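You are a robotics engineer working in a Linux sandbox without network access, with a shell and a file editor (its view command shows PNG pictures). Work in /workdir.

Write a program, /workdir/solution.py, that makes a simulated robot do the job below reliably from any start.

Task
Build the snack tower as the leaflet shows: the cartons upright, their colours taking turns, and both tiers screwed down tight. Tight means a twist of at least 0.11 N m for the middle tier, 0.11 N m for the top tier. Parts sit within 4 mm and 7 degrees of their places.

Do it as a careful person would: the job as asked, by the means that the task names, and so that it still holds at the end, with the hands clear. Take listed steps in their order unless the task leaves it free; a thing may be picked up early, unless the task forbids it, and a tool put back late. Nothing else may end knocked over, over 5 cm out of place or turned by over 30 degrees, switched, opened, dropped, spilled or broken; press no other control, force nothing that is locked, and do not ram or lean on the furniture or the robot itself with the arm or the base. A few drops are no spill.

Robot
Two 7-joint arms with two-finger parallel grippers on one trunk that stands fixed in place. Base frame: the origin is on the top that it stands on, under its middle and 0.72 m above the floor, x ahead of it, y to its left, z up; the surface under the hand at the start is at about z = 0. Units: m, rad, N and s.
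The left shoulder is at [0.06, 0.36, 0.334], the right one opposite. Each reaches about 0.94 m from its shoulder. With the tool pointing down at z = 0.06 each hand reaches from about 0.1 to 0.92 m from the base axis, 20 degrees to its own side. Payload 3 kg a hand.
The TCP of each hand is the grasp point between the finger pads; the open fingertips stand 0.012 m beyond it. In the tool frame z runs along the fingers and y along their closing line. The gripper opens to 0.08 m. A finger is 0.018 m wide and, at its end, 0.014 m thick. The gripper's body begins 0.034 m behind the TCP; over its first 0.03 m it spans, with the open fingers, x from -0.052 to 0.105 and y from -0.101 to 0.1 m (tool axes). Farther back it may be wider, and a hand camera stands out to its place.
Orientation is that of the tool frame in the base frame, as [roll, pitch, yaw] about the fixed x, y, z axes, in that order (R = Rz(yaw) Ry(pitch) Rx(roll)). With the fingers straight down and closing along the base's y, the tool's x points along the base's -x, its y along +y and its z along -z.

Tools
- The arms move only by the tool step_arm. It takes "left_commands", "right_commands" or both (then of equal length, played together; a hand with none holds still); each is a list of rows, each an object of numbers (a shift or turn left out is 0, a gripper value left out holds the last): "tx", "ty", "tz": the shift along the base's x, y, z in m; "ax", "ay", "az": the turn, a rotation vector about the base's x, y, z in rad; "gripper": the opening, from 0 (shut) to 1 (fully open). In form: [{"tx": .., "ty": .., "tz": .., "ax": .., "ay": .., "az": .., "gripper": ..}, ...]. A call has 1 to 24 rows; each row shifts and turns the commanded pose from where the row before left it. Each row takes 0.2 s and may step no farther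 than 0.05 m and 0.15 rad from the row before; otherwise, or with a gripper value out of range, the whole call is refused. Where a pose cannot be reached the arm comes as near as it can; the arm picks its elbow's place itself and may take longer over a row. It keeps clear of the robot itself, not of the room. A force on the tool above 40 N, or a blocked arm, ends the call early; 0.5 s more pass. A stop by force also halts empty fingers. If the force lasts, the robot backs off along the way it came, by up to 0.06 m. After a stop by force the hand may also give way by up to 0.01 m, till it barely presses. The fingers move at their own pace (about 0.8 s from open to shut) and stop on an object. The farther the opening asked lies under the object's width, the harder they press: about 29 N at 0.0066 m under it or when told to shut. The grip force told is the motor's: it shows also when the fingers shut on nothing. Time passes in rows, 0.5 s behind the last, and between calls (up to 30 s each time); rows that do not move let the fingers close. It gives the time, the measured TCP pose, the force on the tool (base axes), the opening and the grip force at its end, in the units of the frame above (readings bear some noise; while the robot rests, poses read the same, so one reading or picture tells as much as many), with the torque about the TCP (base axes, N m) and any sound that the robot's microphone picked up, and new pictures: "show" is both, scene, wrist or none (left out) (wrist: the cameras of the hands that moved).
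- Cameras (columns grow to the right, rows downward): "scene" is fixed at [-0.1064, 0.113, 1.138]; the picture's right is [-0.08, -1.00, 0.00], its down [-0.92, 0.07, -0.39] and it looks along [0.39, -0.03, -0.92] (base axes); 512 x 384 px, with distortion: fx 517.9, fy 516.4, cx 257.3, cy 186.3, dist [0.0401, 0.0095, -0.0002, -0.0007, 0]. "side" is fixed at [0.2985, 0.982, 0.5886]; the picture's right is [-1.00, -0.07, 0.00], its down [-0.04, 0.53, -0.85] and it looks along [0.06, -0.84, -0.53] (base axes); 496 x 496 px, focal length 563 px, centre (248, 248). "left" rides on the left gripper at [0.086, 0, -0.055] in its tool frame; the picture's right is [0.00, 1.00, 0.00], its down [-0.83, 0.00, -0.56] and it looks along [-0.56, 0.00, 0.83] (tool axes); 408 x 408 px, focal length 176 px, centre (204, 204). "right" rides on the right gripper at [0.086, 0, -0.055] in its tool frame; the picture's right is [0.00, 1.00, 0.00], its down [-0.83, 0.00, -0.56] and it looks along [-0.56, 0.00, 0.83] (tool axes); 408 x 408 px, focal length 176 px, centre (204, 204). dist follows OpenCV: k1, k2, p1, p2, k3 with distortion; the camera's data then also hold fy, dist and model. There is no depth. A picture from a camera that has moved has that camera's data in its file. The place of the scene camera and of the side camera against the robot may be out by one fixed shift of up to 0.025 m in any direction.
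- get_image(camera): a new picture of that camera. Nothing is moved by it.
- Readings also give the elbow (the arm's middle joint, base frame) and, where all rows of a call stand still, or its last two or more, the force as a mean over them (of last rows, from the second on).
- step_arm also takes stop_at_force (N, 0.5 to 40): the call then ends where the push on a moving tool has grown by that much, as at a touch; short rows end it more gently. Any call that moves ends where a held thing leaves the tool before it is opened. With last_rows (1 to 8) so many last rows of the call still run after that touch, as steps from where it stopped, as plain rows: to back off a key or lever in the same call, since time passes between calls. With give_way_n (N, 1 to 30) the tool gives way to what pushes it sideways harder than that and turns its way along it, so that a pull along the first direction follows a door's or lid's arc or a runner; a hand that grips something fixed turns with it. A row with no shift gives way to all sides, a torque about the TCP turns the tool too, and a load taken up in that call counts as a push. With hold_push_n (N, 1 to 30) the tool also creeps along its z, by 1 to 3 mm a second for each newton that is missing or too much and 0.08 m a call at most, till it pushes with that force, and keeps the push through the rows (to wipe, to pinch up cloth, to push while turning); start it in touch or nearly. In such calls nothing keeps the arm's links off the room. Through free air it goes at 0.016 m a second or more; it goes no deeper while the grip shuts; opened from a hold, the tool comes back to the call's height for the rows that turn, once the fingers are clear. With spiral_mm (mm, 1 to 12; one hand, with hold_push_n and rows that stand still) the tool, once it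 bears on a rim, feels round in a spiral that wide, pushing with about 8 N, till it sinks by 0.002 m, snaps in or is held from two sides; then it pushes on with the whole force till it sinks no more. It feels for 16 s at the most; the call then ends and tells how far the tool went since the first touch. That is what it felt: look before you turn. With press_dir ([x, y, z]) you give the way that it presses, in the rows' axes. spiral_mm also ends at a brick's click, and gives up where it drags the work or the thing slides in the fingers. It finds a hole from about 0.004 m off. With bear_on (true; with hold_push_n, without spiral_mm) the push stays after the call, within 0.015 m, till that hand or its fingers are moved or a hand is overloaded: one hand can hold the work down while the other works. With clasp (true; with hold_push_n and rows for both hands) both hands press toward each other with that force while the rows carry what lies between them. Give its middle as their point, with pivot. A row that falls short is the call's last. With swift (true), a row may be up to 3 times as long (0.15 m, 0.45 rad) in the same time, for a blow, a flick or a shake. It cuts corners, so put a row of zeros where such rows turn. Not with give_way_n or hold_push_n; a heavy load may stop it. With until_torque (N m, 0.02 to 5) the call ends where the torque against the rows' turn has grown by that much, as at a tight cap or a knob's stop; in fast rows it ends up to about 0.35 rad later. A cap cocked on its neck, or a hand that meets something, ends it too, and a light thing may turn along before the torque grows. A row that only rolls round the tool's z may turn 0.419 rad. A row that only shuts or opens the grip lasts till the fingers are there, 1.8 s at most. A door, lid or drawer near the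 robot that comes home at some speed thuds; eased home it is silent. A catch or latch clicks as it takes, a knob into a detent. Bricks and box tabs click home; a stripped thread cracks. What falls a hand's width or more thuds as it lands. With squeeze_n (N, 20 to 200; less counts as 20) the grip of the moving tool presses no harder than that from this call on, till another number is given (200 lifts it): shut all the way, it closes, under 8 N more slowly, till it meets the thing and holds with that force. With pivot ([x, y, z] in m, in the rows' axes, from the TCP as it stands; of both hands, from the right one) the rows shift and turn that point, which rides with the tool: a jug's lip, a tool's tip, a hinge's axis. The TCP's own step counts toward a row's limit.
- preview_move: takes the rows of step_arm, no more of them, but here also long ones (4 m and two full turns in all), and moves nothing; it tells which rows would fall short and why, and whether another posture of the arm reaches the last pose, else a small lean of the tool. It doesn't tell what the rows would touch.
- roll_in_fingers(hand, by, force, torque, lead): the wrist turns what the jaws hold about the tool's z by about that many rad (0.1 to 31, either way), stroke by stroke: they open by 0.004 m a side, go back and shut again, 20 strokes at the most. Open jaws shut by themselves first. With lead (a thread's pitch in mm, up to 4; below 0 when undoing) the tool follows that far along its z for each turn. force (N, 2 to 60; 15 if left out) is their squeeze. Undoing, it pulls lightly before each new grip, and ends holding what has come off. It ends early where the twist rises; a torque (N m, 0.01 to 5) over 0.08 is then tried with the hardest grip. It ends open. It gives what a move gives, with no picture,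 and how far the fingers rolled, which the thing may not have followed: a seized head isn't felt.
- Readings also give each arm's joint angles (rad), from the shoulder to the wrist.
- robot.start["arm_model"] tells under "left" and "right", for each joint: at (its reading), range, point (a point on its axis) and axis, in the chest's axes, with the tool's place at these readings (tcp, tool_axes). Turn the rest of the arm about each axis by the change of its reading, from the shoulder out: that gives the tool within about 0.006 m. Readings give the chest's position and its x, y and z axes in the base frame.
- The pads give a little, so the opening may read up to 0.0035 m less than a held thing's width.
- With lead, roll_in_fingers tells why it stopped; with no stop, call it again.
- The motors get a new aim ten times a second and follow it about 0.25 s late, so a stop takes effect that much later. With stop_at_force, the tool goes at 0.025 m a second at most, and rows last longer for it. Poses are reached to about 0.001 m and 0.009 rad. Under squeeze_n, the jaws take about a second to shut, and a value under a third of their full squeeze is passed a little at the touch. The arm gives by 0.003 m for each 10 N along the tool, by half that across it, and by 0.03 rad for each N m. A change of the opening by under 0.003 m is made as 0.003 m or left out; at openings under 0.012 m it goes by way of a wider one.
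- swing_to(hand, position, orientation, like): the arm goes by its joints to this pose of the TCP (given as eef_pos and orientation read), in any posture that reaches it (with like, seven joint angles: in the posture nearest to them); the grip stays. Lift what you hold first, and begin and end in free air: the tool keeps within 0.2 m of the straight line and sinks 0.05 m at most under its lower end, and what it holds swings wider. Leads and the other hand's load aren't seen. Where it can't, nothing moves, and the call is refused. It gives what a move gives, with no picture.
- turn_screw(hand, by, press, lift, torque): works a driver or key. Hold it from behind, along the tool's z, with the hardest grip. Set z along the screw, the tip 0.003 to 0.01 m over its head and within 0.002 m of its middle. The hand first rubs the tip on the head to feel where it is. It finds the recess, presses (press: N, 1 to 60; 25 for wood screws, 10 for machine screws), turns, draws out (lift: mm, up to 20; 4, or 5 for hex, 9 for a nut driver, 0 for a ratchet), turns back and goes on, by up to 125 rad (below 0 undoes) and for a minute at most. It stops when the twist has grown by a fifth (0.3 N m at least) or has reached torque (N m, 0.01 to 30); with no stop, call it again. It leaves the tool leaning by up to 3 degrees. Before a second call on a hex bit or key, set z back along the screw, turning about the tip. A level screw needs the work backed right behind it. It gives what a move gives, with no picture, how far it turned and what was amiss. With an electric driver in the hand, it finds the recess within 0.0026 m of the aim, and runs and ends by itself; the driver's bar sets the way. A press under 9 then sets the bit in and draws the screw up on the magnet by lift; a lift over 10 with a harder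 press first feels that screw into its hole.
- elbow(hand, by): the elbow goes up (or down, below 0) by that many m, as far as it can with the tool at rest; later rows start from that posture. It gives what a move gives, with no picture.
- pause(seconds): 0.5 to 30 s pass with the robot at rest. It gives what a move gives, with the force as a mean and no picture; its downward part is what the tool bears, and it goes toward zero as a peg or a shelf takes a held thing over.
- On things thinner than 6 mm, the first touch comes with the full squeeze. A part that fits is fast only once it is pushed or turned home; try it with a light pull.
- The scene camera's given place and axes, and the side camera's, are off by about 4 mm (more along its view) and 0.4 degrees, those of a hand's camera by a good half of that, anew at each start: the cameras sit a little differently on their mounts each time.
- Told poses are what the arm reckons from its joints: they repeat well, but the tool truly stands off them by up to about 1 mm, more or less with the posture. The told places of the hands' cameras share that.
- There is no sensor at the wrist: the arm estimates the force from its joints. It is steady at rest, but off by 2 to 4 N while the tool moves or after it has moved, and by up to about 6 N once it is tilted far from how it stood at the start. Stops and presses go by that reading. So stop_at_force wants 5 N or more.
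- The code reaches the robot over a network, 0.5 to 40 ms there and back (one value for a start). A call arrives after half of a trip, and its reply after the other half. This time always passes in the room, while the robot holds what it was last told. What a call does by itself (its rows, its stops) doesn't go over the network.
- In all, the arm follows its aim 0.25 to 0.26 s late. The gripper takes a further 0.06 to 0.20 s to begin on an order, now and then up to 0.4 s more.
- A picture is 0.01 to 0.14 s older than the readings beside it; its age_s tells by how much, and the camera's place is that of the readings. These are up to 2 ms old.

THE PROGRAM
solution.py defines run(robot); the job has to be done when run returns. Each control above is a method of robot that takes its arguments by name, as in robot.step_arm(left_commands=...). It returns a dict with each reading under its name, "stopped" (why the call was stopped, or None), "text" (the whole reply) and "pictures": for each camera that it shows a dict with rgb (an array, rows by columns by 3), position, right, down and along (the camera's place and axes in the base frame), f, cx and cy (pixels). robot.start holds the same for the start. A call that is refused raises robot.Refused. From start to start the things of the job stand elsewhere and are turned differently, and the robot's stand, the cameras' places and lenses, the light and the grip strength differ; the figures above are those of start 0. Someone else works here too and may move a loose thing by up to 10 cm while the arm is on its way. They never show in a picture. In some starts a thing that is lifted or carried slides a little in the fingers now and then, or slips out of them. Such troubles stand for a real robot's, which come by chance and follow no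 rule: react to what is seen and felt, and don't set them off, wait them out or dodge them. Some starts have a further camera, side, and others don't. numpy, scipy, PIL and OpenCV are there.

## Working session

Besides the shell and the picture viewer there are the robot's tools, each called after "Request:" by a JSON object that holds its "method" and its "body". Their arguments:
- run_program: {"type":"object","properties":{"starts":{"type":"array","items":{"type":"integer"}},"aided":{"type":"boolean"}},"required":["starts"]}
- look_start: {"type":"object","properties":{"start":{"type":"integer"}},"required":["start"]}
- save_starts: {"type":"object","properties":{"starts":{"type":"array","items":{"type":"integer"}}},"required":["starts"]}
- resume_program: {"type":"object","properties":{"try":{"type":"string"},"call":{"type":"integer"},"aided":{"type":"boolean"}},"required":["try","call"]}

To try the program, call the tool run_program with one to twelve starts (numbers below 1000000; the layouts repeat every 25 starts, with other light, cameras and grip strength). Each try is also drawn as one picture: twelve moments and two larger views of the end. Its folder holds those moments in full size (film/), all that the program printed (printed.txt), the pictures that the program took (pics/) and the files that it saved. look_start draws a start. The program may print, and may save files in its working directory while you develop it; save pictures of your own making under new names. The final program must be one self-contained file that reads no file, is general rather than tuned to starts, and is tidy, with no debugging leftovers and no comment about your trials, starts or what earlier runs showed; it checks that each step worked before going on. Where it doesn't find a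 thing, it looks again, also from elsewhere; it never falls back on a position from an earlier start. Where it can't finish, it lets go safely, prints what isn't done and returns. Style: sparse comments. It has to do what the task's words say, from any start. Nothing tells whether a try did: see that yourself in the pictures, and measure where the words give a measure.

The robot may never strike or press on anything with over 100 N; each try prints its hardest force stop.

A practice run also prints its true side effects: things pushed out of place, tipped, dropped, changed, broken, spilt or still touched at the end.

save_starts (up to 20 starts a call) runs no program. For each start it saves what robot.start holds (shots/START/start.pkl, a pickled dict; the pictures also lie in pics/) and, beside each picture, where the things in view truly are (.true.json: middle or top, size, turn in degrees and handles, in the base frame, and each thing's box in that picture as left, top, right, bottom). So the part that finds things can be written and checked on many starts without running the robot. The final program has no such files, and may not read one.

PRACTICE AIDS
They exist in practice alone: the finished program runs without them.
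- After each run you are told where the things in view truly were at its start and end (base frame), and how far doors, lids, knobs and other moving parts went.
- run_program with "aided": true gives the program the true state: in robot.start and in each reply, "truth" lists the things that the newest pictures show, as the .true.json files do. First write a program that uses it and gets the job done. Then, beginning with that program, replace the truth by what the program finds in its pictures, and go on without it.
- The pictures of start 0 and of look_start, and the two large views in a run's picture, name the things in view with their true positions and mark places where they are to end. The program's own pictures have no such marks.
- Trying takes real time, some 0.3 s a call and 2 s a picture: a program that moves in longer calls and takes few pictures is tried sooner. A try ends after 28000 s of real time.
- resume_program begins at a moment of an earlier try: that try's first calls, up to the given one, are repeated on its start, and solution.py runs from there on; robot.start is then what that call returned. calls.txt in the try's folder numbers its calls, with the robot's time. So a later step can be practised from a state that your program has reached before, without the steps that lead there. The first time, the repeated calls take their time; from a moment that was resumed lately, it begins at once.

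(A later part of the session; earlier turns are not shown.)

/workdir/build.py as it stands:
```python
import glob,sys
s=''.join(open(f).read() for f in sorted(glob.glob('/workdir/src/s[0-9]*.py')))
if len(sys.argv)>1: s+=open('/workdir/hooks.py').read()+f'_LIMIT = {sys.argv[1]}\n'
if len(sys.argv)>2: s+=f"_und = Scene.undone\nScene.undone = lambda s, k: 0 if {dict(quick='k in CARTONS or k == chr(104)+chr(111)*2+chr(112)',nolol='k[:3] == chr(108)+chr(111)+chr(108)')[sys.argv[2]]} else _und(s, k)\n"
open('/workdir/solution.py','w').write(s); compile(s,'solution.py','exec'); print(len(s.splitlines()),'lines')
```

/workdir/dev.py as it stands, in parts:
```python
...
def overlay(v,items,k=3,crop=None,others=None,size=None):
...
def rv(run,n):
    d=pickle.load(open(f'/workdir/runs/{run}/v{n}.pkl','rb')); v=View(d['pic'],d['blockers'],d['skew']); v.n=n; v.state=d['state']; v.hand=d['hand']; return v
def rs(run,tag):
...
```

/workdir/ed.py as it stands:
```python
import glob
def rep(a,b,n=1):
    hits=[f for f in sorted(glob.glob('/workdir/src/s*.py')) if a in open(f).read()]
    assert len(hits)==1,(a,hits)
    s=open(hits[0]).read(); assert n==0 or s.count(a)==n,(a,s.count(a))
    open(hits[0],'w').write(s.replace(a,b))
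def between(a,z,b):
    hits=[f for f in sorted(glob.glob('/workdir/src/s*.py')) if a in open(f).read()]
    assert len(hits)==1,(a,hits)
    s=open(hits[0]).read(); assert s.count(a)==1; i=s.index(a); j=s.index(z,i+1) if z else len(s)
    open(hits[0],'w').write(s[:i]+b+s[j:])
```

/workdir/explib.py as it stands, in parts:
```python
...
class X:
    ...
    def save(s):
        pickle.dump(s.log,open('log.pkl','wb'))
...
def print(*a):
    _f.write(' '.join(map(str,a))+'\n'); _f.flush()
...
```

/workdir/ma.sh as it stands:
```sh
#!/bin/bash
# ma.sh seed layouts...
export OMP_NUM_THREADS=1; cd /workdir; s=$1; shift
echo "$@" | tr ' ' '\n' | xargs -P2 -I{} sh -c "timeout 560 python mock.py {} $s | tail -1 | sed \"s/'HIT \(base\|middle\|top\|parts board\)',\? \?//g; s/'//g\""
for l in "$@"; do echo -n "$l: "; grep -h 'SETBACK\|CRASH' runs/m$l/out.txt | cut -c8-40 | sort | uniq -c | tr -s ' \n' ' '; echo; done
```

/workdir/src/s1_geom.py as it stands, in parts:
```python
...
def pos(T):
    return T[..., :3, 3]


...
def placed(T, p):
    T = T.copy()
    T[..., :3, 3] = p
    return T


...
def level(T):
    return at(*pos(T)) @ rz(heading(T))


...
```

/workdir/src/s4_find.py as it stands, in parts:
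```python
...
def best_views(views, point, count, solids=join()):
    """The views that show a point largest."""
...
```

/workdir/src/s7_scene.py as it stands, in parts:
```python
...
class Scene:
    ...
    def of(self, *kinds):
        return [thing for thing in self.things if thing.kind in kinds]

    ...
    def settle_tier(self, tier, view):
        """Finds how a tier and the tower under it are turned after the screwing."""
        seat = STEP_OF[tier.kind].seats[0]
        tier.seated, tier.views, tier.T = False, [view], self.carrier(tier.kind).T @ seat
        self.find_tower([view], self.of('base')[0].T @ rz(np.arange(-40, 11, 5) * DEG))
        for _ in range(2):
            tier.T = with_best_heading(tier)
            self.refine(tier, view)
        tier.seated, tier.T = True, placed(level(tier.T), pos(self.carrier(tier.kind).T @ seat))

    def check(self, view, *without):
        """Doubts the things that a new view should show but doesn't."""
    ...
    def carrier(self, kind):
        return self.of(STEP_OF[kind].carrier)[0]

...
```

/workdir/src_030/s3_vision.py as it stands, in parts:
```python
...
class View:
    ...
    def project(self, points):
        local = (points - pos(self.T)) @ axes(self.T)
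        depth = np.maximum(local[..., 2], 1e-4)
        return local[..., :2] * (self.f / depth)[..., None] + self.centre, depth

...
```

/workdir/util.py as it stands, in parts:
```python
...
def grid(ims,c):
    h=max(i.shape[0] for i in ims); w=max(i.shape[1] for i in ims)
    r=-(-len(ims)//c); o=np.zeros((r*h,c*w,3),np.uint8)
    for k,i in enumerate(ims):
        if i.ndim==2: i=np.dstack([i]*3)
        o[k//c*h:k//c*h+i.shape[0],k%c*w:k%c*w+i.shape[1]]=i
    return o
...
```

```bash
cd /workdir && wc mock.py && cat mock.py | cut -c1-260
```

```text
 116  548 9950 mock.py
"""mock.py layout [trouble seed]: kinematic stand-in for the simulator; log in runs/m<layout>/out.txt"""
import glob, sys, os, pickle, time
S=int(sys.argv[1]); SEED=int(sys.argv[2]) if len(sys.argv)>2 else 0
d=f'/workdir/runs/m{S}'; os.system(f'rm -rf {d}; mkdir -p {d}'); os.chdir(d)
exec(''.join(open(f).read() for f in sorted(glob.glob('/workdir/src/s[0-9]*.py')))+open('/workdir/hooks.py').read()+'_LIMIT=500\n')
RGB=dict(red=(160,45,45),teal=(30,120,115),pink=(205,105,160),yellow=(205,170,40),purple=(105,55,150),orange=(200,75,35),brown=(55,42,35),beige=(165,158,145),white=(215,215,215),wood=(165,125,85),paper=(205,203,195),plain=(110,70,40),gold=(170,135,45),table=(6
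class Mock:
    class Refused(Exception): pass
    def __init__(s):
        s.w=Scene(); s.w.things=[Thing(k,T) for k,T in pickle.load(open(f'/workdir/worlds/{S}.pkl','rb'))]
        st=pickle.load(open(f'/workdir/shots/{S%25}/start.pkl','rb')); s.q={h:np.array(st[h+'_joint angles']) for h in HANDS}; s.wd={h:.08 for h in HANDS}
        s.held=None; s.t=0; s.rng=np.random.default_rng(SEED); s.notes=[]; s.start=s.reply(); s.moves=1
        for t in s.w.things: t.turned=0
    def note(s,m):
        _log('MOCK',m)
        if m not in s.notes: s.notes.append(m)
    def reply(s,stopped=None):
        s.t+=1; r=dict(time_s=s.t,stopped=stopped,text='',truth=[dict(name=t.kind,centre=_centre(t),tilt=round(lean(t.T)/DEG)) for t in s.w.things])
        for h in HANDS:
            T=tool_at(h,s.q[h]); r.update({h+'_eef_pos':pos(T).tolist(),h+'_orientation':Rotation.from_matrix(axes(T)).as_euler('xyz').tolist(),h+'_ft_force':[0,0,0],h+'_torque':[0,0,s.tq if hasattr(s,'tq') else 0],h+'_width':s.wd[h],h+'_joint angles':s.q[h].t
        return r
    def get_image(s,camera):
        T=tool_at(camera,s.q[camera]); C=T@MOUNT; eye=pos(C); v,u=np.mgrid[:408,:408]; D=np.stack([(u-203.5)/176,(v-203.5)/176,0*u+1.],-1)@axes(C).T
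        Z=np.where(D[...,2]<0,-(eye[2]+.0005)/np.minimum(D[...,2],-1e-6),9.); im=np.zeros((408,408,3))+RGB['table']; im[Z>1.2]=(170,172,168)
        for kind,sol in [(t.kind,t.solids) for t in s.w.things]+[('hand',moved(hand_solids(s.wd[camera])[:7],T))]:
            for k in range(len(sol)):
                o=sol[k]; c=apply(inv(C)@o['T'],np.stack(mesh(*[[-1,1]]*3),1)*(o['half']+o['grow']))
                if c[:,2].max()<.005: continue
                px=c[:,:2]/np.maximum(c[:,2:],.002)*176+204; a=np.clip(px.min(0)-1,0,408).astype(int); b=np.clip(px.max(0)+2,0,408).astype(int); sl=slice(a[1],b[1]),slice(a[0],b[0]); d=D[sl].reshape(-1,3)
                if not len(d): continue
                en,lv=[x[:,0] for x in ray_spans(eye,d,sol[k:k+1])]; hit=(en<lv)&(en>0)&(en<Z[sl].ravel()+.003*(o['half'][2]<.0002 and o['round']))
                p=apply(inv(o['T']),eye+d[hit]*en[hit,None]); n=np.eye(3)[(np.abs(p)-o['half']).argmax(1)]*np.sign(p) if o['half'].any() else unit(p)
                if o['round']: n=np.where((np.abs(p[:,2])>o['half'][2]-1e-6)[:,None],UP*np.sign(p[:,2:]),unit(p*(1,1,0)))
                col=np.zeros((len(p),3))+RGB['gold' if kind=='base' and k<2 else o['paint'] or {'lollipop':'orange','hand':'white'}.get(kind,'beige')]
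                if kind in CARTONS: col[(np.abs(n[:,1])>.5)&(np.hypot(p[:,0],p[:,2]+.185*CARTONS[kind][2])<.3*CARTONS[kind][0])]=(215,205,185)
                m=hit.reshape(Z[sl].shape); Z[sl][m]=en[hit]; im[sl][m]=col*(.75+.25*n@axes(o['T']).T@(.3,.2,.93))[:,None]
        im=cv2.GaussianBlur(im,None,.8)+s.rng.normal(0,1.5,im.shape)
        return dict(pictures={camera:dict(rgb=im.clip(0,255).astype(np.uint8),position=eye,right=C[:3,0],down=C[:3,1],along=C[:3,2],f=176,cx=204,cy=204)})
    def goto(s,h,q,pushing=False):
        was=tool_at(h,s.q[h]); s.q[h]=q; T=tool_at(h,q)
        if s.held and s.hh==h: s.held.T=T@s.hold
        A=join(arm_solids(h,q[None],hand_solids(s.wd[h]))[0][8:],*([s.held.solids] if s.held and not s.held.seated and not pushing else []))
        for t in s.w.things:
            if s.held and t is not s.held and t.kind==s.held.kind=='lollipop' and not t.seated and pushing and clearance(s.held.solids[None],t.solids)[0]<.002: t.T=at(*pos(T-was)*(1,1,0))@t.T
            if t is not s.held and (c:=clearance(A[None],t.solids,.001)[0])<0:
                if pushing and s.wd[h]==0 and t in s.w.loose():
                    if t.kind=='lollipop' and pushing!=10:
                        if pushing==20: e=at(*pos(t.T@at(z=-STICK))); t.T=e@rz(cross(t.T[:3,2],pos(T-was))[2]/2/STICK)@inv(e)@t.T; t.T[2,3]=s.w.ground(pos(t.T))+HEAD
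                    else: t.T=at(*pos(T-was)*(1,1,0))@t.T
                elif c<-.0025: s.note(f'HIT {t.kind}')
    def drop(s):
        t,s.held=s.held,None; step=STEP_OF[t.kind]
        if t.seated: return
        for seat in (s.w.carrier(t.kind).T@step.seats):
            e=inv(seat)@t.T
            if norm(pos(e)[:2])<.004 and -.004<e[2,3]<step.release+.004: t.seated=True; t.T=raised(seat@rz(heading(e)),.0045*(t.kind in TIERS)); return
        if t.kind=='lollipop': t.T=at(*pos(t.T))@rz(np.arctan2(t.T[1,2],t.T[0,2]))@ry(82*DEG)
        low=t.solids[:1]; gap=low['T'][0,2,3]-extent(low,UP[None,None])[0,0]-s.w.ground(pos(t.T)[None])[0]
        if gap>.02:
            s.note('FELL '+t.kind)
            for r in np.arange(0,.2,.002):
                p=pos(t.T)*(1,1,0)+rz(s.rng.uniform(0,7))[:3,0]*r; T=at(*p)@at(z=s.w.ground(p[None])[0])@rz(s.rng.uniform(0,7))
                T=T@at(z=CARTONS[t.kind][1]/2)@rx(np.pi/2) if t.kind in CARTONS else T@at(z=HEAD)@ry(82*DEG) if t.kind=='lollipop' else T
                if clearance(moved(t.shape.solids,raised(T,.003))[None],s.w.solids(t))[0]>.001: break
            t.T=T
        else: t.T=raised(t.T,-gap)
    def trouble(s,h):
        if not SEED: return
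        if s.held and not s.held.seated and s.rng.random()<.04:
            s.hold=at(s.rng.normal(0,.002),0,s.rng.uniform(0,.004))@ry(s.rng.normal(0,.12)*(1,.4)[s.held.kind not in CARTONS])@s.hold; s.held.T=tool_at(h,s.q[h])@s.hold; s.note('slid '+s.held.kind)
        if s.held and not s.held.seated and s.rng.random()<.025: s.note('slip '+s.held.kind); s.drop(); s.wd[h]=0; return 'the held thing left the tool'
        if s.moves and s.rng.random()<.015:
            t=min(s.w.loose()+s.w.of('base'),key=lambda t:norm(pos(t.T-tool_at(h,s.q[h])))+9*(t is s.held)); grp=s.w.tower() if t.kind=='base' else [t]
            for _ in range(50):
                M=at(*pos(t.T)+rz(s.rng.uniform(0,7))[:3,0]*s.rng.uniform(.03,.1))@rz(s.rng.normal(0,.2))@at(*-pos(t.T))
                if s.w.ground(pos(M@t.T)[None])==s.w.ground(pos(t.T)[None]) and clearance(moved(solids_of(grp),raised(M,.004))[None],join(s.w.solids(*grp),moved(hand_solids(.08),tool_at(h,s.q[h]))))[0]>.003:
                    for g in grp: g.T=M@g.T
                    s.moves-=1; s.note('moved '+t.kind); break
    def swing_to(s,hand,position,orientation,like):
        for q in np.linspace(s.q[hand],like,8)[1:]: s.goto(hand,q)
        return s.reply(s.trouble(hand))
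    def pause(s,seconds): return s.reply()
    def step_arm(s,left_commands=(),right_commands=(),until_torque=None,swift=False,stop_at_force=None,**k):
        s.tq=0
        for h,rows in (('left',left_commands),('right',right_commands)):
            if len(rows)>24: raise s.Refused('too many rows')
            for r in rows:
                w=np.array([r.get(n,0) for n in ('tx','ty','tz','ax','ay','az')],float); T=tool_at(h,s.q[h])
                if norm(w[:3])>.05*(1+2*swift) or norm(w[3:])>(.45 if swift else .419 if not w[:5].any() else .15): raise s.Refused('row too long')
                if s.held and s.held.kind in TIERS and until_torque:
                    s.held.seated=True
                    if s.held.turned>18.8 and w[5]<0: s.tq=.5; return s.reply('stopped in row 1: the torque')
                    s.held.turned-=w[5]; w[2]=w[5]*.0015/6.283
                q=s.q[h]
                for aim in [nudged(T,w*f) for f in (.25,.5,.75,1,1,1)]: J,e=jacobian(h,q,aim); q=q+J@np.linalg.solve(J.T@J+1e-6*np.eye(6),e)
                if joint_margin(q)<0: s.note('LIMIT'); return s.reply()
                s.goto(h,q,stop_at_force)
                if 'gripper' in r:
                    if r['gripper']>0.07:
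                        if s.held and s.hh==h: s.drop()
                        s.wd[h]=r['gripper']*.08
                    elif not s.held and s.wd[h]>.002:
                        jaw=moved(block((-.007,.007),(-s.wd[h]/2,s.wd[h]/2),(-.002,.012)),T); s.wd[h]=0
                        for t in s.w.of(*STEP_OF):
                            if clearance(jaw[None],t.solids)[0]<0:
                                t.seated&=t.kind in TIERS; s.held,s.hh,s.hold=t,h,inv(T)@t.T; s.wd[h]={'hoop':.005,'middle':.0298,'top':.039,'lollipop':.0197 if norm(pos(s.hold))<.02 else .003}.get(t.kind) or float(CARTONS[t.kind][np.abs(s.hold[1,:3]).argmax()
                                if t.kind=='lollipop' and (s.wd[h]<.01 or abs(s.hold[1,2])>.6):
                                    d=float(np.clip(-pos(s.hold)@s.hold[:3,2],-1,0))*(s.wd[h]<.01); H=s.hold@at(z=d); z=H[:3,2]; s.hold=nudged(H,np.r_[0,0,0,unit(cross(z,z*(1,0,1)))*abs(np.arcsin(z[1]))])@at(z=-d)
                                if t.kind in CARTONS:
                                    n=max([a*t.T[:3,i] for i in range(3) for a in(1,-1)],key=lambda n:n@T[:3,1]); s.hold=inv(T)@at(*pos(T))@rz(np.arcsin(cross(n,T[:3,1])[2]))@at(*-pos(T))@t.T; s.wd[h]=float(CARTONS[t.kind][np.abs(s.hold[1,:3]).argmax()])-.001
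                                if t.kind!='hoop': s.hold[1,3]=0
                                t.T=T@s.hold
        return s.reply()
camera_skew=lambda *a: np.eye(4)
R=Mock(); run(R); L=open('out.txt').read()
print(S,SEED,'left:',[t.kind for t in R.w.loose()],'turned',[round(t.turned) for t in R.w.of(*TIERS)],'calls',R.t,'setbacks',L.count('SETBACK'),'aside',L.count('PUT aside'),'push',L.count('MOVE push'),R.notes,f'{time.time()-_T0:.0f}s')
```

```bash
cd /workdir && export OMP_NUM_THREADS=1; grep -E 'base q|middle q|top q|moved base' runs/m53/out.txt | sed 's/hold[^;]*;//' | cut -c1-120 | tail -8; grep -n -A8 -B4 'FELL' runs/m3/out.txt | cut -c1-150; python - <<'E'
from dev import *
s=rv('m3',60).state; print([ (t['name'],t['centre'].round(3),t['tilt']) for t in s['truth'] if t['name'] in ('teal','base')])
ims=[]
for r,n in (('m53',117),('m53',118),('m53',126),('m53',128)):
    v=rv(r,n); sc=rs(r,126); ims.append(overlay(v,[(t.shape,t.T) for t in sc.of('top')],3,crop=20,size=500))
save('a',grid(ims,2))
E
grep -n -B6 -m1 'MOVE aside lollipop' runs/m53/out.txt | cut -c1-120;  grep -n -A4 -m1 'MOVE aside lollipop' runs/m53/out.txt | cut -c1-120
```

```text
  look v89 0.2s  middle q0.83 d(-0.0 -0.0 0.0|0.0 0.0 -0.0) err(0.0 -0.0 0.0) tilt 0.0/0;
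  look v102 0.2s  middle q0.82 d(-0.0 0.0 0.0|0.0 0.0 0.1) err(-0.0 0.0 0.0) tilt 0.0/0;
  look v103 0.3s  middle q0.78 d(0.0 0.0 0.0|0.0 0.0 -0.0) err(-0.0 0.0 0.0) tilt 0.0/0;
  look v106 0.2s top q0.91 d(0.0 0.0 -0.1|0.0 0.0 -0.1) err(0.1 0.1 0.1) tilt 0.0/0;
  look v107 0.2s top q0.90 d(0.1 -0.0 -0.1|0.0 0.0 -0.0) err(0.1 0.1 -0.0) tilt 0.0/0;
  look v109 1.1s  middle q0.73 d(0.0 0.0 0.0|0.0 0.0 0.1) err(-0.0 0.1 0.0) tilt 0.0/0;
  look v110 1.8s  middle q0.75 d(0.0 0.0 0.0|0.0 0.0 0.0) err(0.0 0.1 0.0) tilt 0.0/0;
MOCK moved base
75-   76 49 swin l dq 0.00 e(0.0 0.0 0.0) q[ 0.6 -0.5 -0.8  2.8 -0.4  1.  -3. ] z203.3 w21.0 
76-  look v29 0.1s hold q0.93 (0.1 0.0 0.1|0.0 0.1 0.1) err(0.1 -0.0 0.0) tilt 0.5/1;
77- PUT seat teal[0.387 0.394 0.167] lean 1 -> [0.451 0.037 0.064] lean 0 left cost 0.0 w22 tilt 10 [0.0s]
78-MOCK slip teal
79:MOCK FELL teal
80-   78 50 swin l dq 0.00 e(0.0 0.0 0.0) q[ 0.5  0.   0.2  2.4  0.3  0.7 -1.5] z216.0 w0.0 STOP hing left the tool
81-SETBACK the held thing left the tool
82-   79 51 swin l dq 0.00 e(0.0 0.0 0.0) q[ 0.6 -0.1  0.2  2.6 -0.2  0.5 -2.1] z201.4 w0.0 
83-  look v30 0.2s DOUBT teal[0.45 0.04 0.02]
84-   81 52 swin l dq 0.00 e(0.0 -0.0 0.0) q[ 0.7  0.1  0.2  2.4 -0.1  0.4 -3. ] z171.4 w0.0 
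85-  look v31 0.2s DOUBT teal[0.45 0.04 0.02]
86-   83 53 swin l dq 0.00 e(0.0 0.0 0.0) q[ 0.6 -0.3  0.1  2.9  0.2  0.3 -0.3] z189.4 w0.0 
87-  look v32 0.2s DOUBT teal[0.45 0.04 0.02]
[('base', array([0.394, 0.059, 0.061]), 0), ('teal', array([0.346, 0.021, 0.063]), 0), ('teal', array([ 0.595, -0.03 ,  0.011]), 90), ('teal', array([0.384, 0.12 , 0.063]), 0)]
446-   404 292 swin r dq 0.00 e(0.0 0.0 0.0) q[ 0.8  0.8  0.1  1.3 -0.   1.3 -3. ] z179.4 w49.0 
447-  look v114 0.2s DOUBT base[0.39 0.06 0.  ] DOUBT middle[0.39 0.06 0.11] DOUBT top[0.39 0.06 0.18] DOUBT teal[0.45 0
448-   406 293 swin r dq 0.00 e(-0.0 0.0 0.0) q[ 0.4 -0.5  0.6  2.8  0.4  0.6 -3.3] z221.3 w49.0 
449-   407 294 swin r dq 0.00 e(-0.0 0.0 0.0) q[ 0.4 -0.3  0.6  2.9  0.4  0.3 -3.2] z161.4 w49.0 
450-  look v115 0.2s DOUBT base[0.39 0.06 0.  ] DOUBT middle[0.39 0.06 0.11] DOUBT top[0.39 0.06 0.18] DOUBT teal[0.35 0
451- FOUND [1.1s] missing {}
452:MOVE aside lollipop[ 0.326 -0.308  0.018] lean 83 -> [ 0.45  -0.286  0.022] lean 82 right cost 5.7 w4 tilt 10/11 [0.
452:MOVE aside lollipop[ 0.326 -0.308  0.018] lean 83 -> [ 0.45  -0.286  0.022] lean 82 right cost 5.7 w4 tilt 10/11 [0.
453-   409 295 swin r dq 0.00 e(0.0 0.0 0.0) q[ 0.4 -0.2  0.1  2.9 -0.7  0.7 -3.5] z126.1 w49.0 
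454-   410 296 step r n1 g10.5 e(0.0 0.0 0.0|0.0 0.0 0.0) F[0, 0, 0] Tz 0 z126.1 w10.5 
455-  look v116 0.1s lollipop q0.95 d(-0.0 0.0 -0.0|0.4 -0.0 -0.1) err(0.1 0.3 0.4) tilt 83.5/83;
456-   412 297 step r n18 by(-9.8 -7.7 -87.8|15.6 6.7 7.7) e(0.0 0.0 0.0|0.0 0.0 -0.0) F[0, 0, 0] Tz 0 z38.3 w10.5 
```

View /workdir/v/a.png

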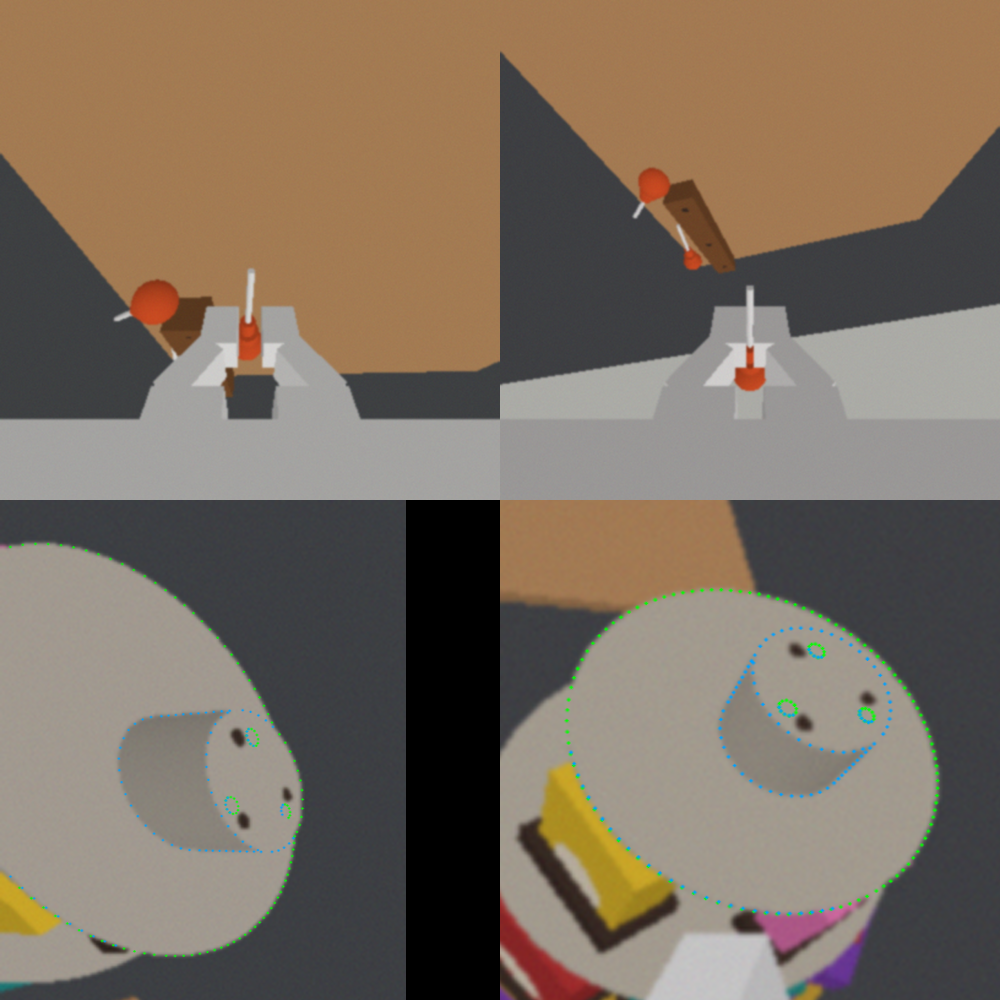

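```bash
cd /workdir && export OMP_NUM_THREADS=1; sed -n '/^def paint_volume/,/^def centre_on_hole/p' src/s4_find.py | tail -n +15; python - <<'E'
from dev import *
p=np.array([.595,-.03,.011]); V=[rv('m3',n) for n in range(30,80)]
B=best_views(V,p,6); print([v.n for v in B])
save('a',grid([overlay(v,[],1) for v in B],3))
E
```

```text
    low, high = np.maximum(likely.min(0) - 16, 0), likely.max(0) + 16
    xs, ys = GRID_X[low[0]:high[0]], GRID_Y[low[1]:high[1]]
    votes = np.stack([sum(on_plane(view, image, z, xs, ys) for view, image in zip(views, images)) for z in heights], 2)
    volume = np.maximum((votes[..., 0] - 3 * votes[..., 1] - 0.7) / (votes.sum(-1) + 1), -0.6)
    return volume, np.array([xs[0], ys[0], 0])


def in_volume(volume, corner, points):
    cells = np.round((points - corner) / CELL).astype(int)
    inside = ((cells >= 0) & (cells < volume.shape)).all(-1)
    return np.where(inside, volume[tuple(np.moveaxis(cells * inside[..., None], -1, 0))], -0.6)


def carve(volume, corner, solids):
    cells = np.argwhere(volume > -0.3)
    points = cells * CELL + corner
    for k in range(len(solids)):
        inside = norm(nearest_in(solids[k:k + 1], points) - points) <= solids['grow'][k] + 1e-9
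        volume[tuple(cells[inside].T)] = -0.3


def carton_guesses(size, volume, corner, seed, count=4):
    """Poses near a seed at which a box takes in most of the paint."""
    poses = np.array([rz(yaw) @ ry(tip) @ rz(roll) for tip in np.arange(0, 91, 15) * DEG
                      for yaw in np.linspace(0, 2 * np.pi, int(23 * np.sin(tip)) + 1, endpoint=False)
                      for roll in np.arange(0, 180, 15) * DEG if tip < 1.5 or yaw < 3.1])
    grid = np.stack(mesh([-0.4, 0, 0.4], [-0.33, 0.33], [-0.44, -0.15, 0.15, 0.44]), 1) * size
    moves = np.vstack([np.zeros(3), np.eye(3), -np.eye(3)])
    centres = np.tile(seed, (len(poses), 1))
    first = np.stack(mesh([-0.22, 0, 0.22], [0], np.linspace(-0.36, 0.36, 5)), 1) * size
    for shifts, keep in ((first, 500), (moves * 0.005, 300), (moves * 0.004, 200), (moves * 0.003, 100), (moves * 0.002, 100)):
        tried = centres[:, None] + apply(poses, shifts)
        scores = in_volume(volume, corner, tried[:, :, None] + apply(poses, grid)[:, None]).mean(2)
        rise = np.abs(poses[:, None, 2, :3])
        scores += 0.06 * (rise.max(2) > 0.99) - np.clip(5 * np.abs(tried[..., 2] - rise @ size / 2 - 0.004), 0.02, 0.08)
        order = np.argsort(-scores.max(1))[:keep]
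        poses, centres = poses[order], tried[order, scores[order].argmax(1)]
    guesses = []
    for T, score in zip(placed(poses, centres), scores.max(1)[order]):
        if score > 0 and all(np.abs(np.diag(axes(T).T @ axes(G))).min() < 0.93 or norm(pos(T) - pos(G)) > 0.012
                             for G in guesses[:count]):
            guesses.append(T)
    return guesses[:count]


def lollipop_guesses(head, views, leans, count=3):
    """Poses with the stick along the brightest lines that leave a head."""
    yaw, tip = mesh(np.arange(0, 360, 3) * DEG, leans)
    poses = at(*head) @ rz(yaw) @ ry(tip)
    sticks = apply(poses, -np.linspace(0.026, STICK - 0.004, 8)[:, None] * UP)
    scores = -9.0 * (sticks[:, -1, 2] < -0.005)
    for view in best_views(views, head, 5):
        aside = 0.0045 * unit(cross(poses[:, None, :3, 2], sticks - pos(view.T)))
        left, middle, right = mean_tone([view], 'white', np.stack([sticks - aside, sticks, sticks + aside]))
        scores += np.clip(middle - np.maximum(left, right), 0, 1).mean(1)
    guesses = []
    for _ in range(count):
        guesses.append(poses[scores.argmax()])
        scores[poses[:, :3, 2] @ guesses[-1][:3, 2] > 0.95] = -1
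    return guesses


def fit_lollipop(head, views, others, seats):
    """A lollipop with its head near a point: that rests on something, or else the stick stands in a hole or on the ground."""
    leans = np.array([40, 55, 63, 70, 76, 82, 89, 96, 104]) * DEG
    thing = best_fit('lollipop', lollipop_guesses(head, views, leans), views, others, (5, 3, 2))
    below, above = clearance(moved(thing.shape.solids[:1], raised(thing.T, np.array([-0.006, 0.007]))), others)
    if below > 0.001 and 0.027 < thing.T[2, 3]:
        leans = np.arccos(np.minimum((thing.T[2, 3] - np.linspace(0, 0.012, 5)) / STICK, 1))
        thing = best_fit('lollipop', lollipop_guesses(pos(thing.T), views, leans), views, others, (5, 3, 2))
        thing.quality *= 0.9 if pos(thing.T @ at(z=-STICK))[2] < 0.016 else 0.6
    thing.quality *= 1 if above > -0.002 else 0.6
    seated = [best_fit('lollipop', [T], views, others, (7, 4, 2), spread_of(0.003, 0.04))
              for T in seats if norm(pos(T) - head) < 0.02]
    return max([thing] + seated, key=lambda thing: thing.quality)


def find_painted(kind, wanted, views, others, height, seats):
    """Up to so many cartons or lollipops of a kind, apart from those among the other solids."""
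    volume, corner = paint_volume('orange' if kind == 'lollipop' else kind, views, others, height)
    carve(volume, corner, others[others['paint'] != 'brown'])
    found = []
    for _ in range(wanted + 5):
        smooth = ndimage.uniform_filter(volume, 4 if kind == 'lollipop' else 6, mode='constant')
        if smooth.max() < 0.05 or sum(thing.quality > 0.55 for thing in found) >= wanted:
            break
        seed = np.array(np.unravel_index(smooth.argmax(), smooth.shape)) * CELL + corner - CELL / 2
        taken, known, thing = ball(seed, 0.018), join(others, solids_of(found)), None
        if kind == 'lollipop':
            thing = fit_lollipop(seed, views, known, seats)
        elif guesses := carton_guesses(CARTONS[kind], volume, corner, seed):
            thing = best_fit(kind, guesses, views, known, (5, 3, 2))
        if thing:
            core = thing.shape.solids[0]
            inside = in_volume(volume, corner, apply(thing.T, sphere_points(60) * (0.9 * core['half'] + 0.5 * core['grow'])))
            thing.quality *= np.clip(0.6 + 1.3 * inside.mean(), 0, 1)
            if thing.quality > 0.3 and clearance(thing.solids[None], solids_of(found))[0] > -0.004:
                found.append(thing)
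                taken = join(ball(seed, 0.008), grown(thing.solids, 0.002))
        carve(volume, corner, taken)
    return sorted(found, key=lambda thing: -thing.quality)[:wanted]


def find_hoop(views, others, seats):
    """The hoop lying flat, on its seat, or at any slant along a circle through three spots of its paint."""
    found = [find_round('hoop', views, others)]
    if found[0].quality < 0.6:
        volume, corner = paint_volume('purple', views, others, 0.16)
        spots = np.vstack([np.argwhere(volume > 0.2), np.zeros((1, 3))]) * CELL + corner
        a, b, c = spots[np.random.default_rng(0).integers(len(spots), size=(3, 6000))]
        u, v, n = a - c, b - c, cross(a - c, b - c)
        centres = c + cross(dot(u, u)[:, None] * v - dot(v, v)[:, None] * u, n) / (2 * dot(n, n)[:, None] + 1e-12)
        n = unit(n * np.sign(n[:, 2:]))
        poses = at(*centres.T) @ rz(np.arctan2(n[:, 1], n[:, 0])) @ ry(np.arccos(np.minimum(n[:, 2], 1))) @ at(z=-HOOP_HEIGHT / 2)
        ring = (around(30)[:, None, :3, 0] * HOOP_RADIUS + np.outer([0.2, 0.8], UP) * HOOP_HEIGHT).reshape(-1, 3)
        scores = in_volume(volume, corner, apply(poses, ring)).mean(1)
        found += [fit_round('hoop', T, views, others, LOOSE) for T in [*seats[:1], *poses[np.argsort(-scores)[:3]]]]
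    return max(found, key=lambda thing: thing.quality)


def centre_on_hole(view, hole):
[33, 63, 76, 78, 72, 75]
```

View /workdir/v/a.png

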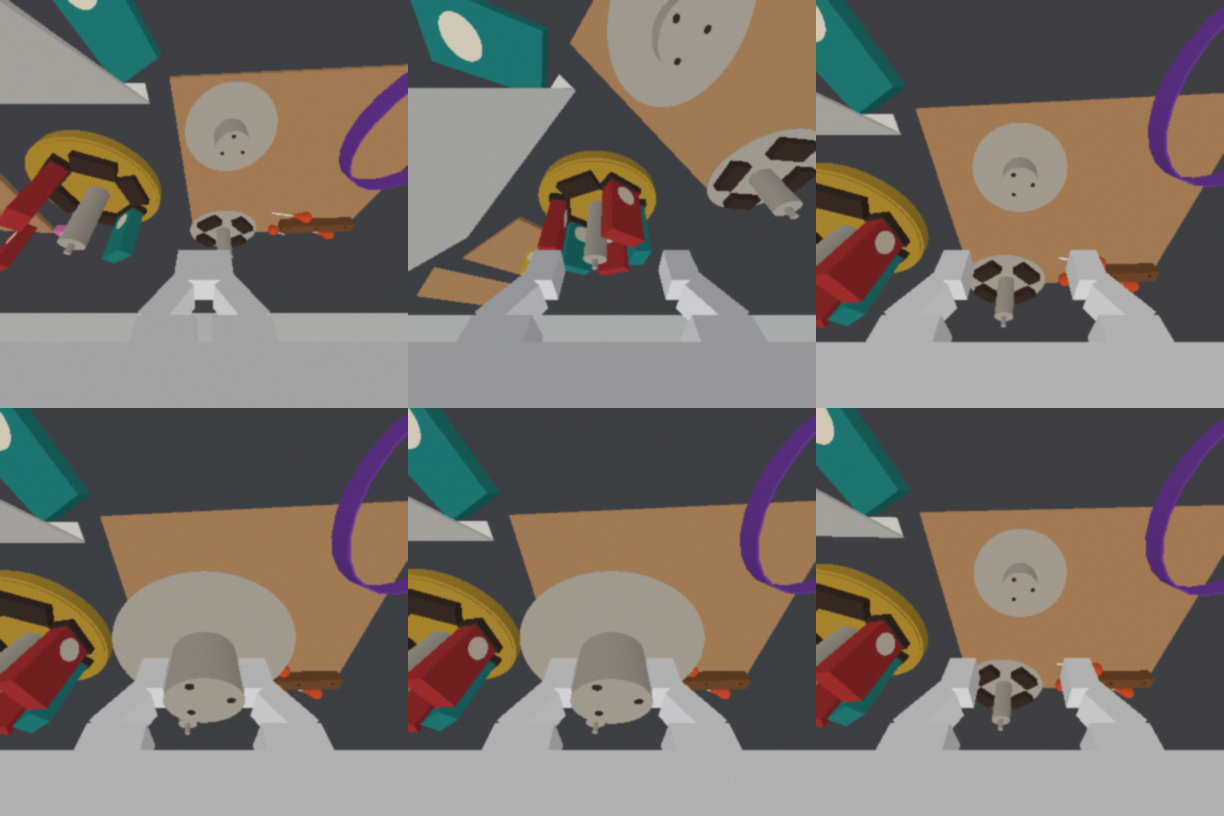

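```bash
cd /workdir && python - <<'E'
from ed import *
rep('''        tier.seated, tier.T = True, placed(level(tier.T), pos(self.carrier(tier.kind).T @ seat))
''','''        tier.seated, tier.T = True, placed(level(tier.T), pos(self.carrier(tier.kind).T @ seat))
        tier.tight = tier.tight and not tier.doubted
''')
E
grep -E 'MOVE|SETBACK|FOUND| PUT|stick|STRAIGHT|slip|FELL|moved' runs/m71/out.txt | awk '/lollipop\[/&&/MOVE/{f=1} f' | cut -c1-150 | uniq -c | tail -50; grep -B2 -A1 STRAIGHT runs/m53/out.txt | cut -c1-150 | head -20
```

```text
      1 MOCK slip lollipop
      1 MOCK FELL lollipop
      1 SETBACK the held thing left the tool
      1  FOUND [0.2s] missing {'lollipop': 2}
      1  FOUND [0.6s] lollipop[0.23 0.15 0.01] q0.65 missing {'lollipop': 1}
      1 MOVE aside lollipop[0.227 0.147 0.01 ] lean 81 -> [ 0.397 -0.177  0.022] lean 82 right cost 5.7 w4 tilt 0/2 [1.3s] real 167
      1  PUT aside lollipop[0.227 0.147 0.127] lean 80 -> [ 0.397 -0.177  0.022] lean 82 right cost 3.5 w4 tilt 2 [0.5s]
      1 MOVE seat lollipop[ 0.401 -0.168  0.019] lean 82 -> [0.314 0.081 0.266] lean 0 right cost 2.2 w21 tilt 30/52 [0.3s] real 170
      1  PUT seat lollipop[ 0.401 -0.167  0.135] lean 82 -> [0.314 0.081 0.266] lean 0 right cost 0.8 w21 tilt 52 [0.0s]
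      1   stick [302, 304, 306, 301, 303, 305] d(0.5 0.6 -0.8|-0.1 -0.1 -0.0) q3.61 tip(0.6 0.5 -0.8) shifts ['(-0.1 0.3 0.5)', '(-0.2 0.5 0.2)', '(0.5 0.1 0.
      2  FOUND [0.2s] missing {'lollipop': 1}
      1  FOUND [0.3s] missing {'lollipop': 1}
      1  FOUND [0.7s] missing {'lollipop': 1}
      1  FOUND [0.9s] missing {'lollipop': 1}
      1  FOUND [1.1s] missing {'lollipop': 1}
      1  FOUND [1.2s] missing {'lollipop': 1}
      2  FOUND [1.4s] missing {'lollipop': 1}
      1  FOUND [1.5s] missing {'lollipop': 1}
      1  FOUND [1.9s] missing {'lollipop': 1}
      1  FOUND [2.0s] missing {'lollipop': 1}
      1  FOUND [0.2s] missing {'lollipop': 1}
      1  FOUND [0.3s] missing {'lollipop': 1}
      1  FOUND [1.1s] missing {'lollipop': 1}
      1  FOUND [0.7s] missing {'lollipop': 1}
      1  FOUND [0.8s] missing {'lollipop': 1}
      2  FOUND [0.9s] missing {'lollipop': 1}
      1  FOUND [1.4s] missing {'lollipop': 1}
      1  FOUND [1.5s] missing {'lollipop': 1}
      1  FOUND [1.6s] missing {'lollipop': 1}
      1  FOUND [1.9s] missing {'lollipop': 1}
      1  FOUND [2.1s] missing {'lollipop': 1}
      1  FOUND [0.2s] missing {'lollipop': 1}
      1  FOUND [0.3s] missing {'lollipop': 1}
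      2  FOUND [0.7s] missing {'lollipop': 1}
      1  FOUND [0.8s] missing {'lollipop': 1}
      2  FOUND [0.9s] missing {'lollipop': 1}
      1  FOUND [1.3s] missing {'lollipop': 1}
      1  FOUND [1.4s] missing {'lollipop': 1}
      1  FOUND [1.6s] missing {'lollipop': 1}
      1  FOUND [1.8s] missing {'lollipop': 1}
      1  FOUND [1.9s] missing {'lollipop': 1}
      2  FOUND [0.2s] missing {'lollipop': 1}
      2  FOUND [0.7s] missing {'lollipop': 1}
      1  FOUND [0.8s] missing {'lollipop': 1}
      2  FOUND [0.9s] missing {'lollipop': 1}
      2  FOUND [1.7s] missing {'lollipop': 1}
      1 MOCK moved lollipop
      1  FOUND [1.7s] missing {'lollipop': 1}
      1  FOUND [1.6s] missing {'lollipop': 1}
      1  FOUND [2.1s] missing {'lollipop': 1}
   311 220 step l n18 by(-2.8 4.8 -88.8|-3.7 -2.7 -0.5) e(-0.0 0.0 0.0|-0.0 -0.0 -0.0) F[0, 0, 0] Tz 0 z38.4 w54.0 
   312 221 step l n1 by(-0.0 0.0 -0.0|-0.0 0.0 -0.0) e(-0.0 0.0 -0.0|0.0 0.0 -0.0) F[0, 0, 0] Tz 0 z38.4 w54.0 
  STRAIGHT hop
  look v93 0.1s pink q0.96 d(0.0 0.1 -0.2|-0.1 0.0 -0.0) err(-0.0 0.2 -0.4) tilt 91.1/91;
--
   412 297 step r n18 by(-9.8 -7.7 -87.8|15.6 6.7 7.7) e(0.0 0.0 0.0|0.0 0.0 -0.0) F[0, 0, 0] Tz 0 z38.3 w10.5 
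   413 298 step r n1 by(-0.0 0.0 -0.0|0.0 0.0 -0.0) e(-0.0 0.0 -0.0|-0.0 0.0 -0.0) F[0, 0, 0] Tz 0 z38.3 w10.5 
  STRAIGHT hop
  look v117 0.1s lollipop q0.95 d(-0.0 -0.2 -0.1|-0.4 0.0 0.1) err(0.0 0.0 0.0) tilt 83.1/83;
--
  look v357 0.1s hold q0.71 (0.0 -0.0 -0.0|0.0 0.0 0.0) err(4.3 7.3 -1.5) tilt 0.7/6;
   1368 1012 step l n9 by(0.1 -0.0 -43.0|-0.0 0.0 -0.0) e(-0.0 0.0 -0.0|-0.0 -0.0 0.0) F[0, 0, 0] Tz 0 z359.6 w19.7 
  STRAIGHT hop
   1369 1013 step l n2 by(0.0 -0.0 -12.0|0.0 0.0 -0.0) e(-0.0 0.0 0.0|0.0 -0.0 -0.0) F[0, 0, 0] Tz 0 z347.6 w19.7 
--
  look v358 0.2s hold q0.71 (0.0 -0.0 -0.0|0.0 0.0 0.0) err(4.3 7.3 -1.5) tilt 0.7/6;
   1372 1015 step l n12 by(-0.1 0.0 55.0|0.0 -0.0 0.0) e(-0.0 0.0 -0.0|-0.0 0.0 0.0) F[0, 0, 0] Tz 0 z402.6 w19.7 
  STRAIGHT hop
   1373 1016 swin r dq 0.00 e(0.0 0.0 0.0) q[ 0.7 -0.6 -0.2  2.8  0.6  1.   0.5] z258.3 w80.0 
```

```bash
cd /workdir && export OMP_NUM_THREADS=1; grep -E 'MOVE|SETBACK|FOUND| PUT|stick|STRAIGHT|slip|FELL|moved' runs/m71/out.txt | awk '/lollipop\[/&&/MOVE/{f=1} f' | cut -c1-150 | head -24;  python - <<'E'
from dev import *
s=rv('m71',310).state; L=[t for t in s['truth'] if t['name']=='lollipop']; print([(t['centre'].round(3),t['tilt']) for t in L], [t['centre'] for t in s['truth'] if t['name']=='base'])
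p=min(L,key=lambda t:t['centre'][2])['centre']; V=[rv('m71',n) for n in range(308,340)]
B=best_views(V,p,6); print([v.n for v in B])
ims=[]
for v in B:
    im=overlay(v,[],1); cv2.circle(im,tuple(v.project(p[None])[0][0].astype(int)),14,(0,255,0)); ims.append(im)
save('a',grid(ims,3))
E
sed -n '/^def outlooks/,$p' src/s6_plan.py
```

```text
MOVE aside lollipop[ 0.307 -0.308  0.019] lean 85 -> [ 0.43  -0.244  0.022] lean 82 left cost 4.9 w4 tilt 10/13 [0.8s] real 87
 PUT aside lollipop[ 0.307 -0.308  0.135] lean 84 -> [ 0.43  -0.244  0.022] lean 82 left cost 3.3 w4 tilt 13 [0.4s]
MOVE seat lollipop[ 0.432 -0.243  0.019] lean 82 -> [0.314 0.081 0.266] lean 0 right cost 1.6 w21 tilt 10/72 [0.4s] real 90
MOCK slip lollipop
MOCK FELL lollipop
SETBACK the held thing left the tool
 FOUND [0.4s] lollipop[ 0.43 -0.24  0.02] q0.94 missing {}
MOVE seat lollipop[ 0.432 -0.243  0.018] lean 83 -> [0.314 0.081 0.266] lean 0 right cost 2.0 w21 tilt 10/73 [0.4s] real 92
 PUT seat lollipop[ 0.433 -0.243  0.134] lean 82 -> [0.314 0.081 0.266] lean 0 right cost 1.1 w21 tilt 73 [0.0s]
MOCK slip lollipop
MOCK FELL lollipop
SETBACK the held thing left the tool
 FOUND [0.3s] lollipop[0.42 0.09 0.01] q0.93 missing {}
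MOVE roll lollipop[ 0.311 -0.343  0.019] lean 82 -> [ 0.341 -0.342  0.019] lean 82 left cost 3.3 w0 tilt 0/0 [1.4s] real 95
 FOUND [0.6s] lollipop[ 0.33 -0.34  0.02] q0.93 missing {}
MOVE seat lollipop[ 0.326 -0.343  0.019] lean 81 -> [0.314 0.081 0.266] lean 0 right cost 1.9 w21 tilt 20/62 [0.5s] real 97
 PUT seat lollipop[ 0.335 -0.339  0.134] lean 95 -> [0.314 0.081 0.266] lean 0 right cost 0.8 w21 tilt 62 [0.0s]
  stick [207, 209, 211, 206, 208, 210] d(0.3 0.5 -1.2|-1.0 0.4 -0.0) q2.92 tip(-0.1 -0.7 -1.2) shifts ['(-0.1 0.3 0.1)', '(0.2 0.1 -0.1)', '(0.2 0.1 0
MOVE rake lollipop[0.314 0.081 0.258] lean 0 -> [ 0.2   -0.411  0.047] lean 47 right cost 3.4 w21 tilt 0/47 [7.2s] real 109
 FOUND [0.4s] lollipop[ 0.22 -0.43  0.01] q0.96 missing {}
 PUT seat lollipop[ 0.191 -0.188  0.114] lean 35 -> [0.314 0.081 0.266] lean 0 right cost 0.1 w21 tilt 0 [0.0s]
MOCK slip lollipop
MOCK FELL lollipop
SETBACK the held thing left the tool
[(array([0.313, 0.057, 0.232]), 0), (array([0.393, 0.031, 0.007]), 82), (array([0.313, 0.081, 0.232]), 0)] [array([0.3065, 0.0694, 0.062 ])]
[320, 321, 315, 328, 318, 313]
def outlooks(solids, carried, points, weights, views):
    """Hands and postures, best first, whose cameras show most of some weighted points from sides not yet taken."""
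    def shown(cameras):
        local = apply(inv(cameras), points)
        x, y, z = np.moveaxis(local, -1, 0)
        return (np.abs(x) < z) & (-z < y) & (y < 0.2 * z) & (norm(local) < 0.38)

    earlier = [(unit(pos(view.T) - points), shown(view.T)) for view in views]
    weights = weights * 0.4 ** sum(seen for _, seen in earlier)
    centre = points[(np.exp(-(norm(points[:, None] - points) / 0.12) ** 2) @ weights * weights).argmax()]
    yaw, tilt = mesh(np.arange(0, 360, 45) * DEG, np.array([-15, 10, 35]) * DEG)
    options = []
    for eye in centre + np.vstack([0.24 * UP, 0.21 * UP + 0.13 * around(8)[:, :3, 0], 0.19 * UP + 0.21 * around(8)[:, :3, 0]]):
        gains = weights * ~blocked(eye, points, solids, 0.8)
        for direction, seen in earlier:
            gains = gains * np.where(seen, np.clip(norm(unit(eye - points) - direction) / 0.6, 0, 1), 1)
        tools = at(*eye) @ rz(yaw) @ ry(tilt) @ DOWN @ at(*-pos(MOUNT))
        gains = shown(tools @ MOUNT) @ (gains / norm(points - eye)) * np.cos(tilt)
        options += [(gain * liking, hand, T) for gain, T in zip(gains, tools) for hand, liking in zip(carried, (1, 0.6))]
    spaces = {hand: Space(hand, solids) for hand in carried}
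    for _, hand, T in sorted(options, key=lambda option: -option[0]):
        q = postures(hand, T)[:1]
        if len(q) and awkwardness(q[0]) < 1.2 and spaces[hand].room(q, carried[hand], 0.04)[0] > 0.03:
            yield hand, q[0]
```

View /workdir/v/a.png

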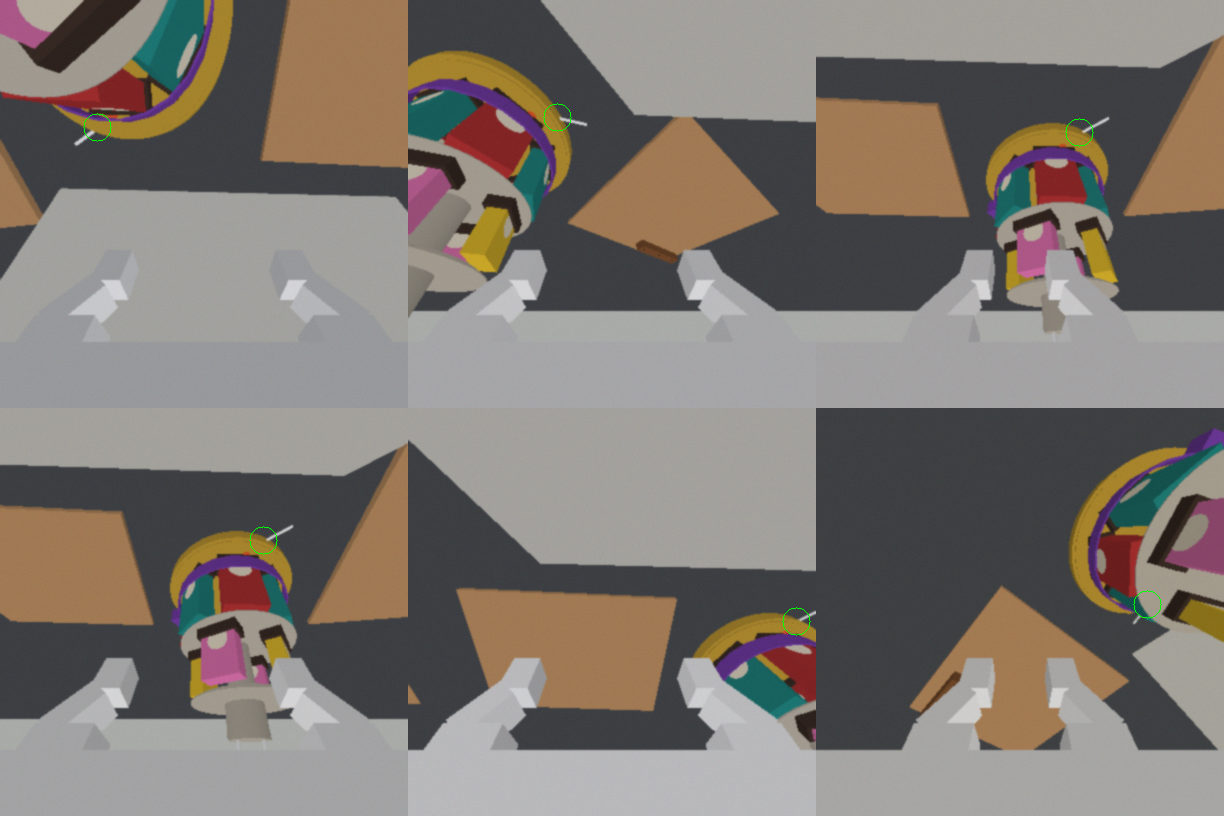

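```bash
cd /workdir && export OMP_NUM_THREADS=1; timeout 400 ./ma.sh 0 53 12; python build.py 5400; rm -rf src_031; cp -r src src_031; rm -f STOP
```

```text
12 0 left: [] turned [19, 19] calls 445 setbacks 1 aside 2 push 0 [HIT holder, HIT lollipop] 72s
53 0 left: [] turned [19, 19] calls 1344 setbacks 5 aside 4 push 0 [HIT holder, LIMIT] 269s
53:  1 the hole is not seen from two si 4 things are not where they were 
12:  1 things are not where they were 
2625 lines
```

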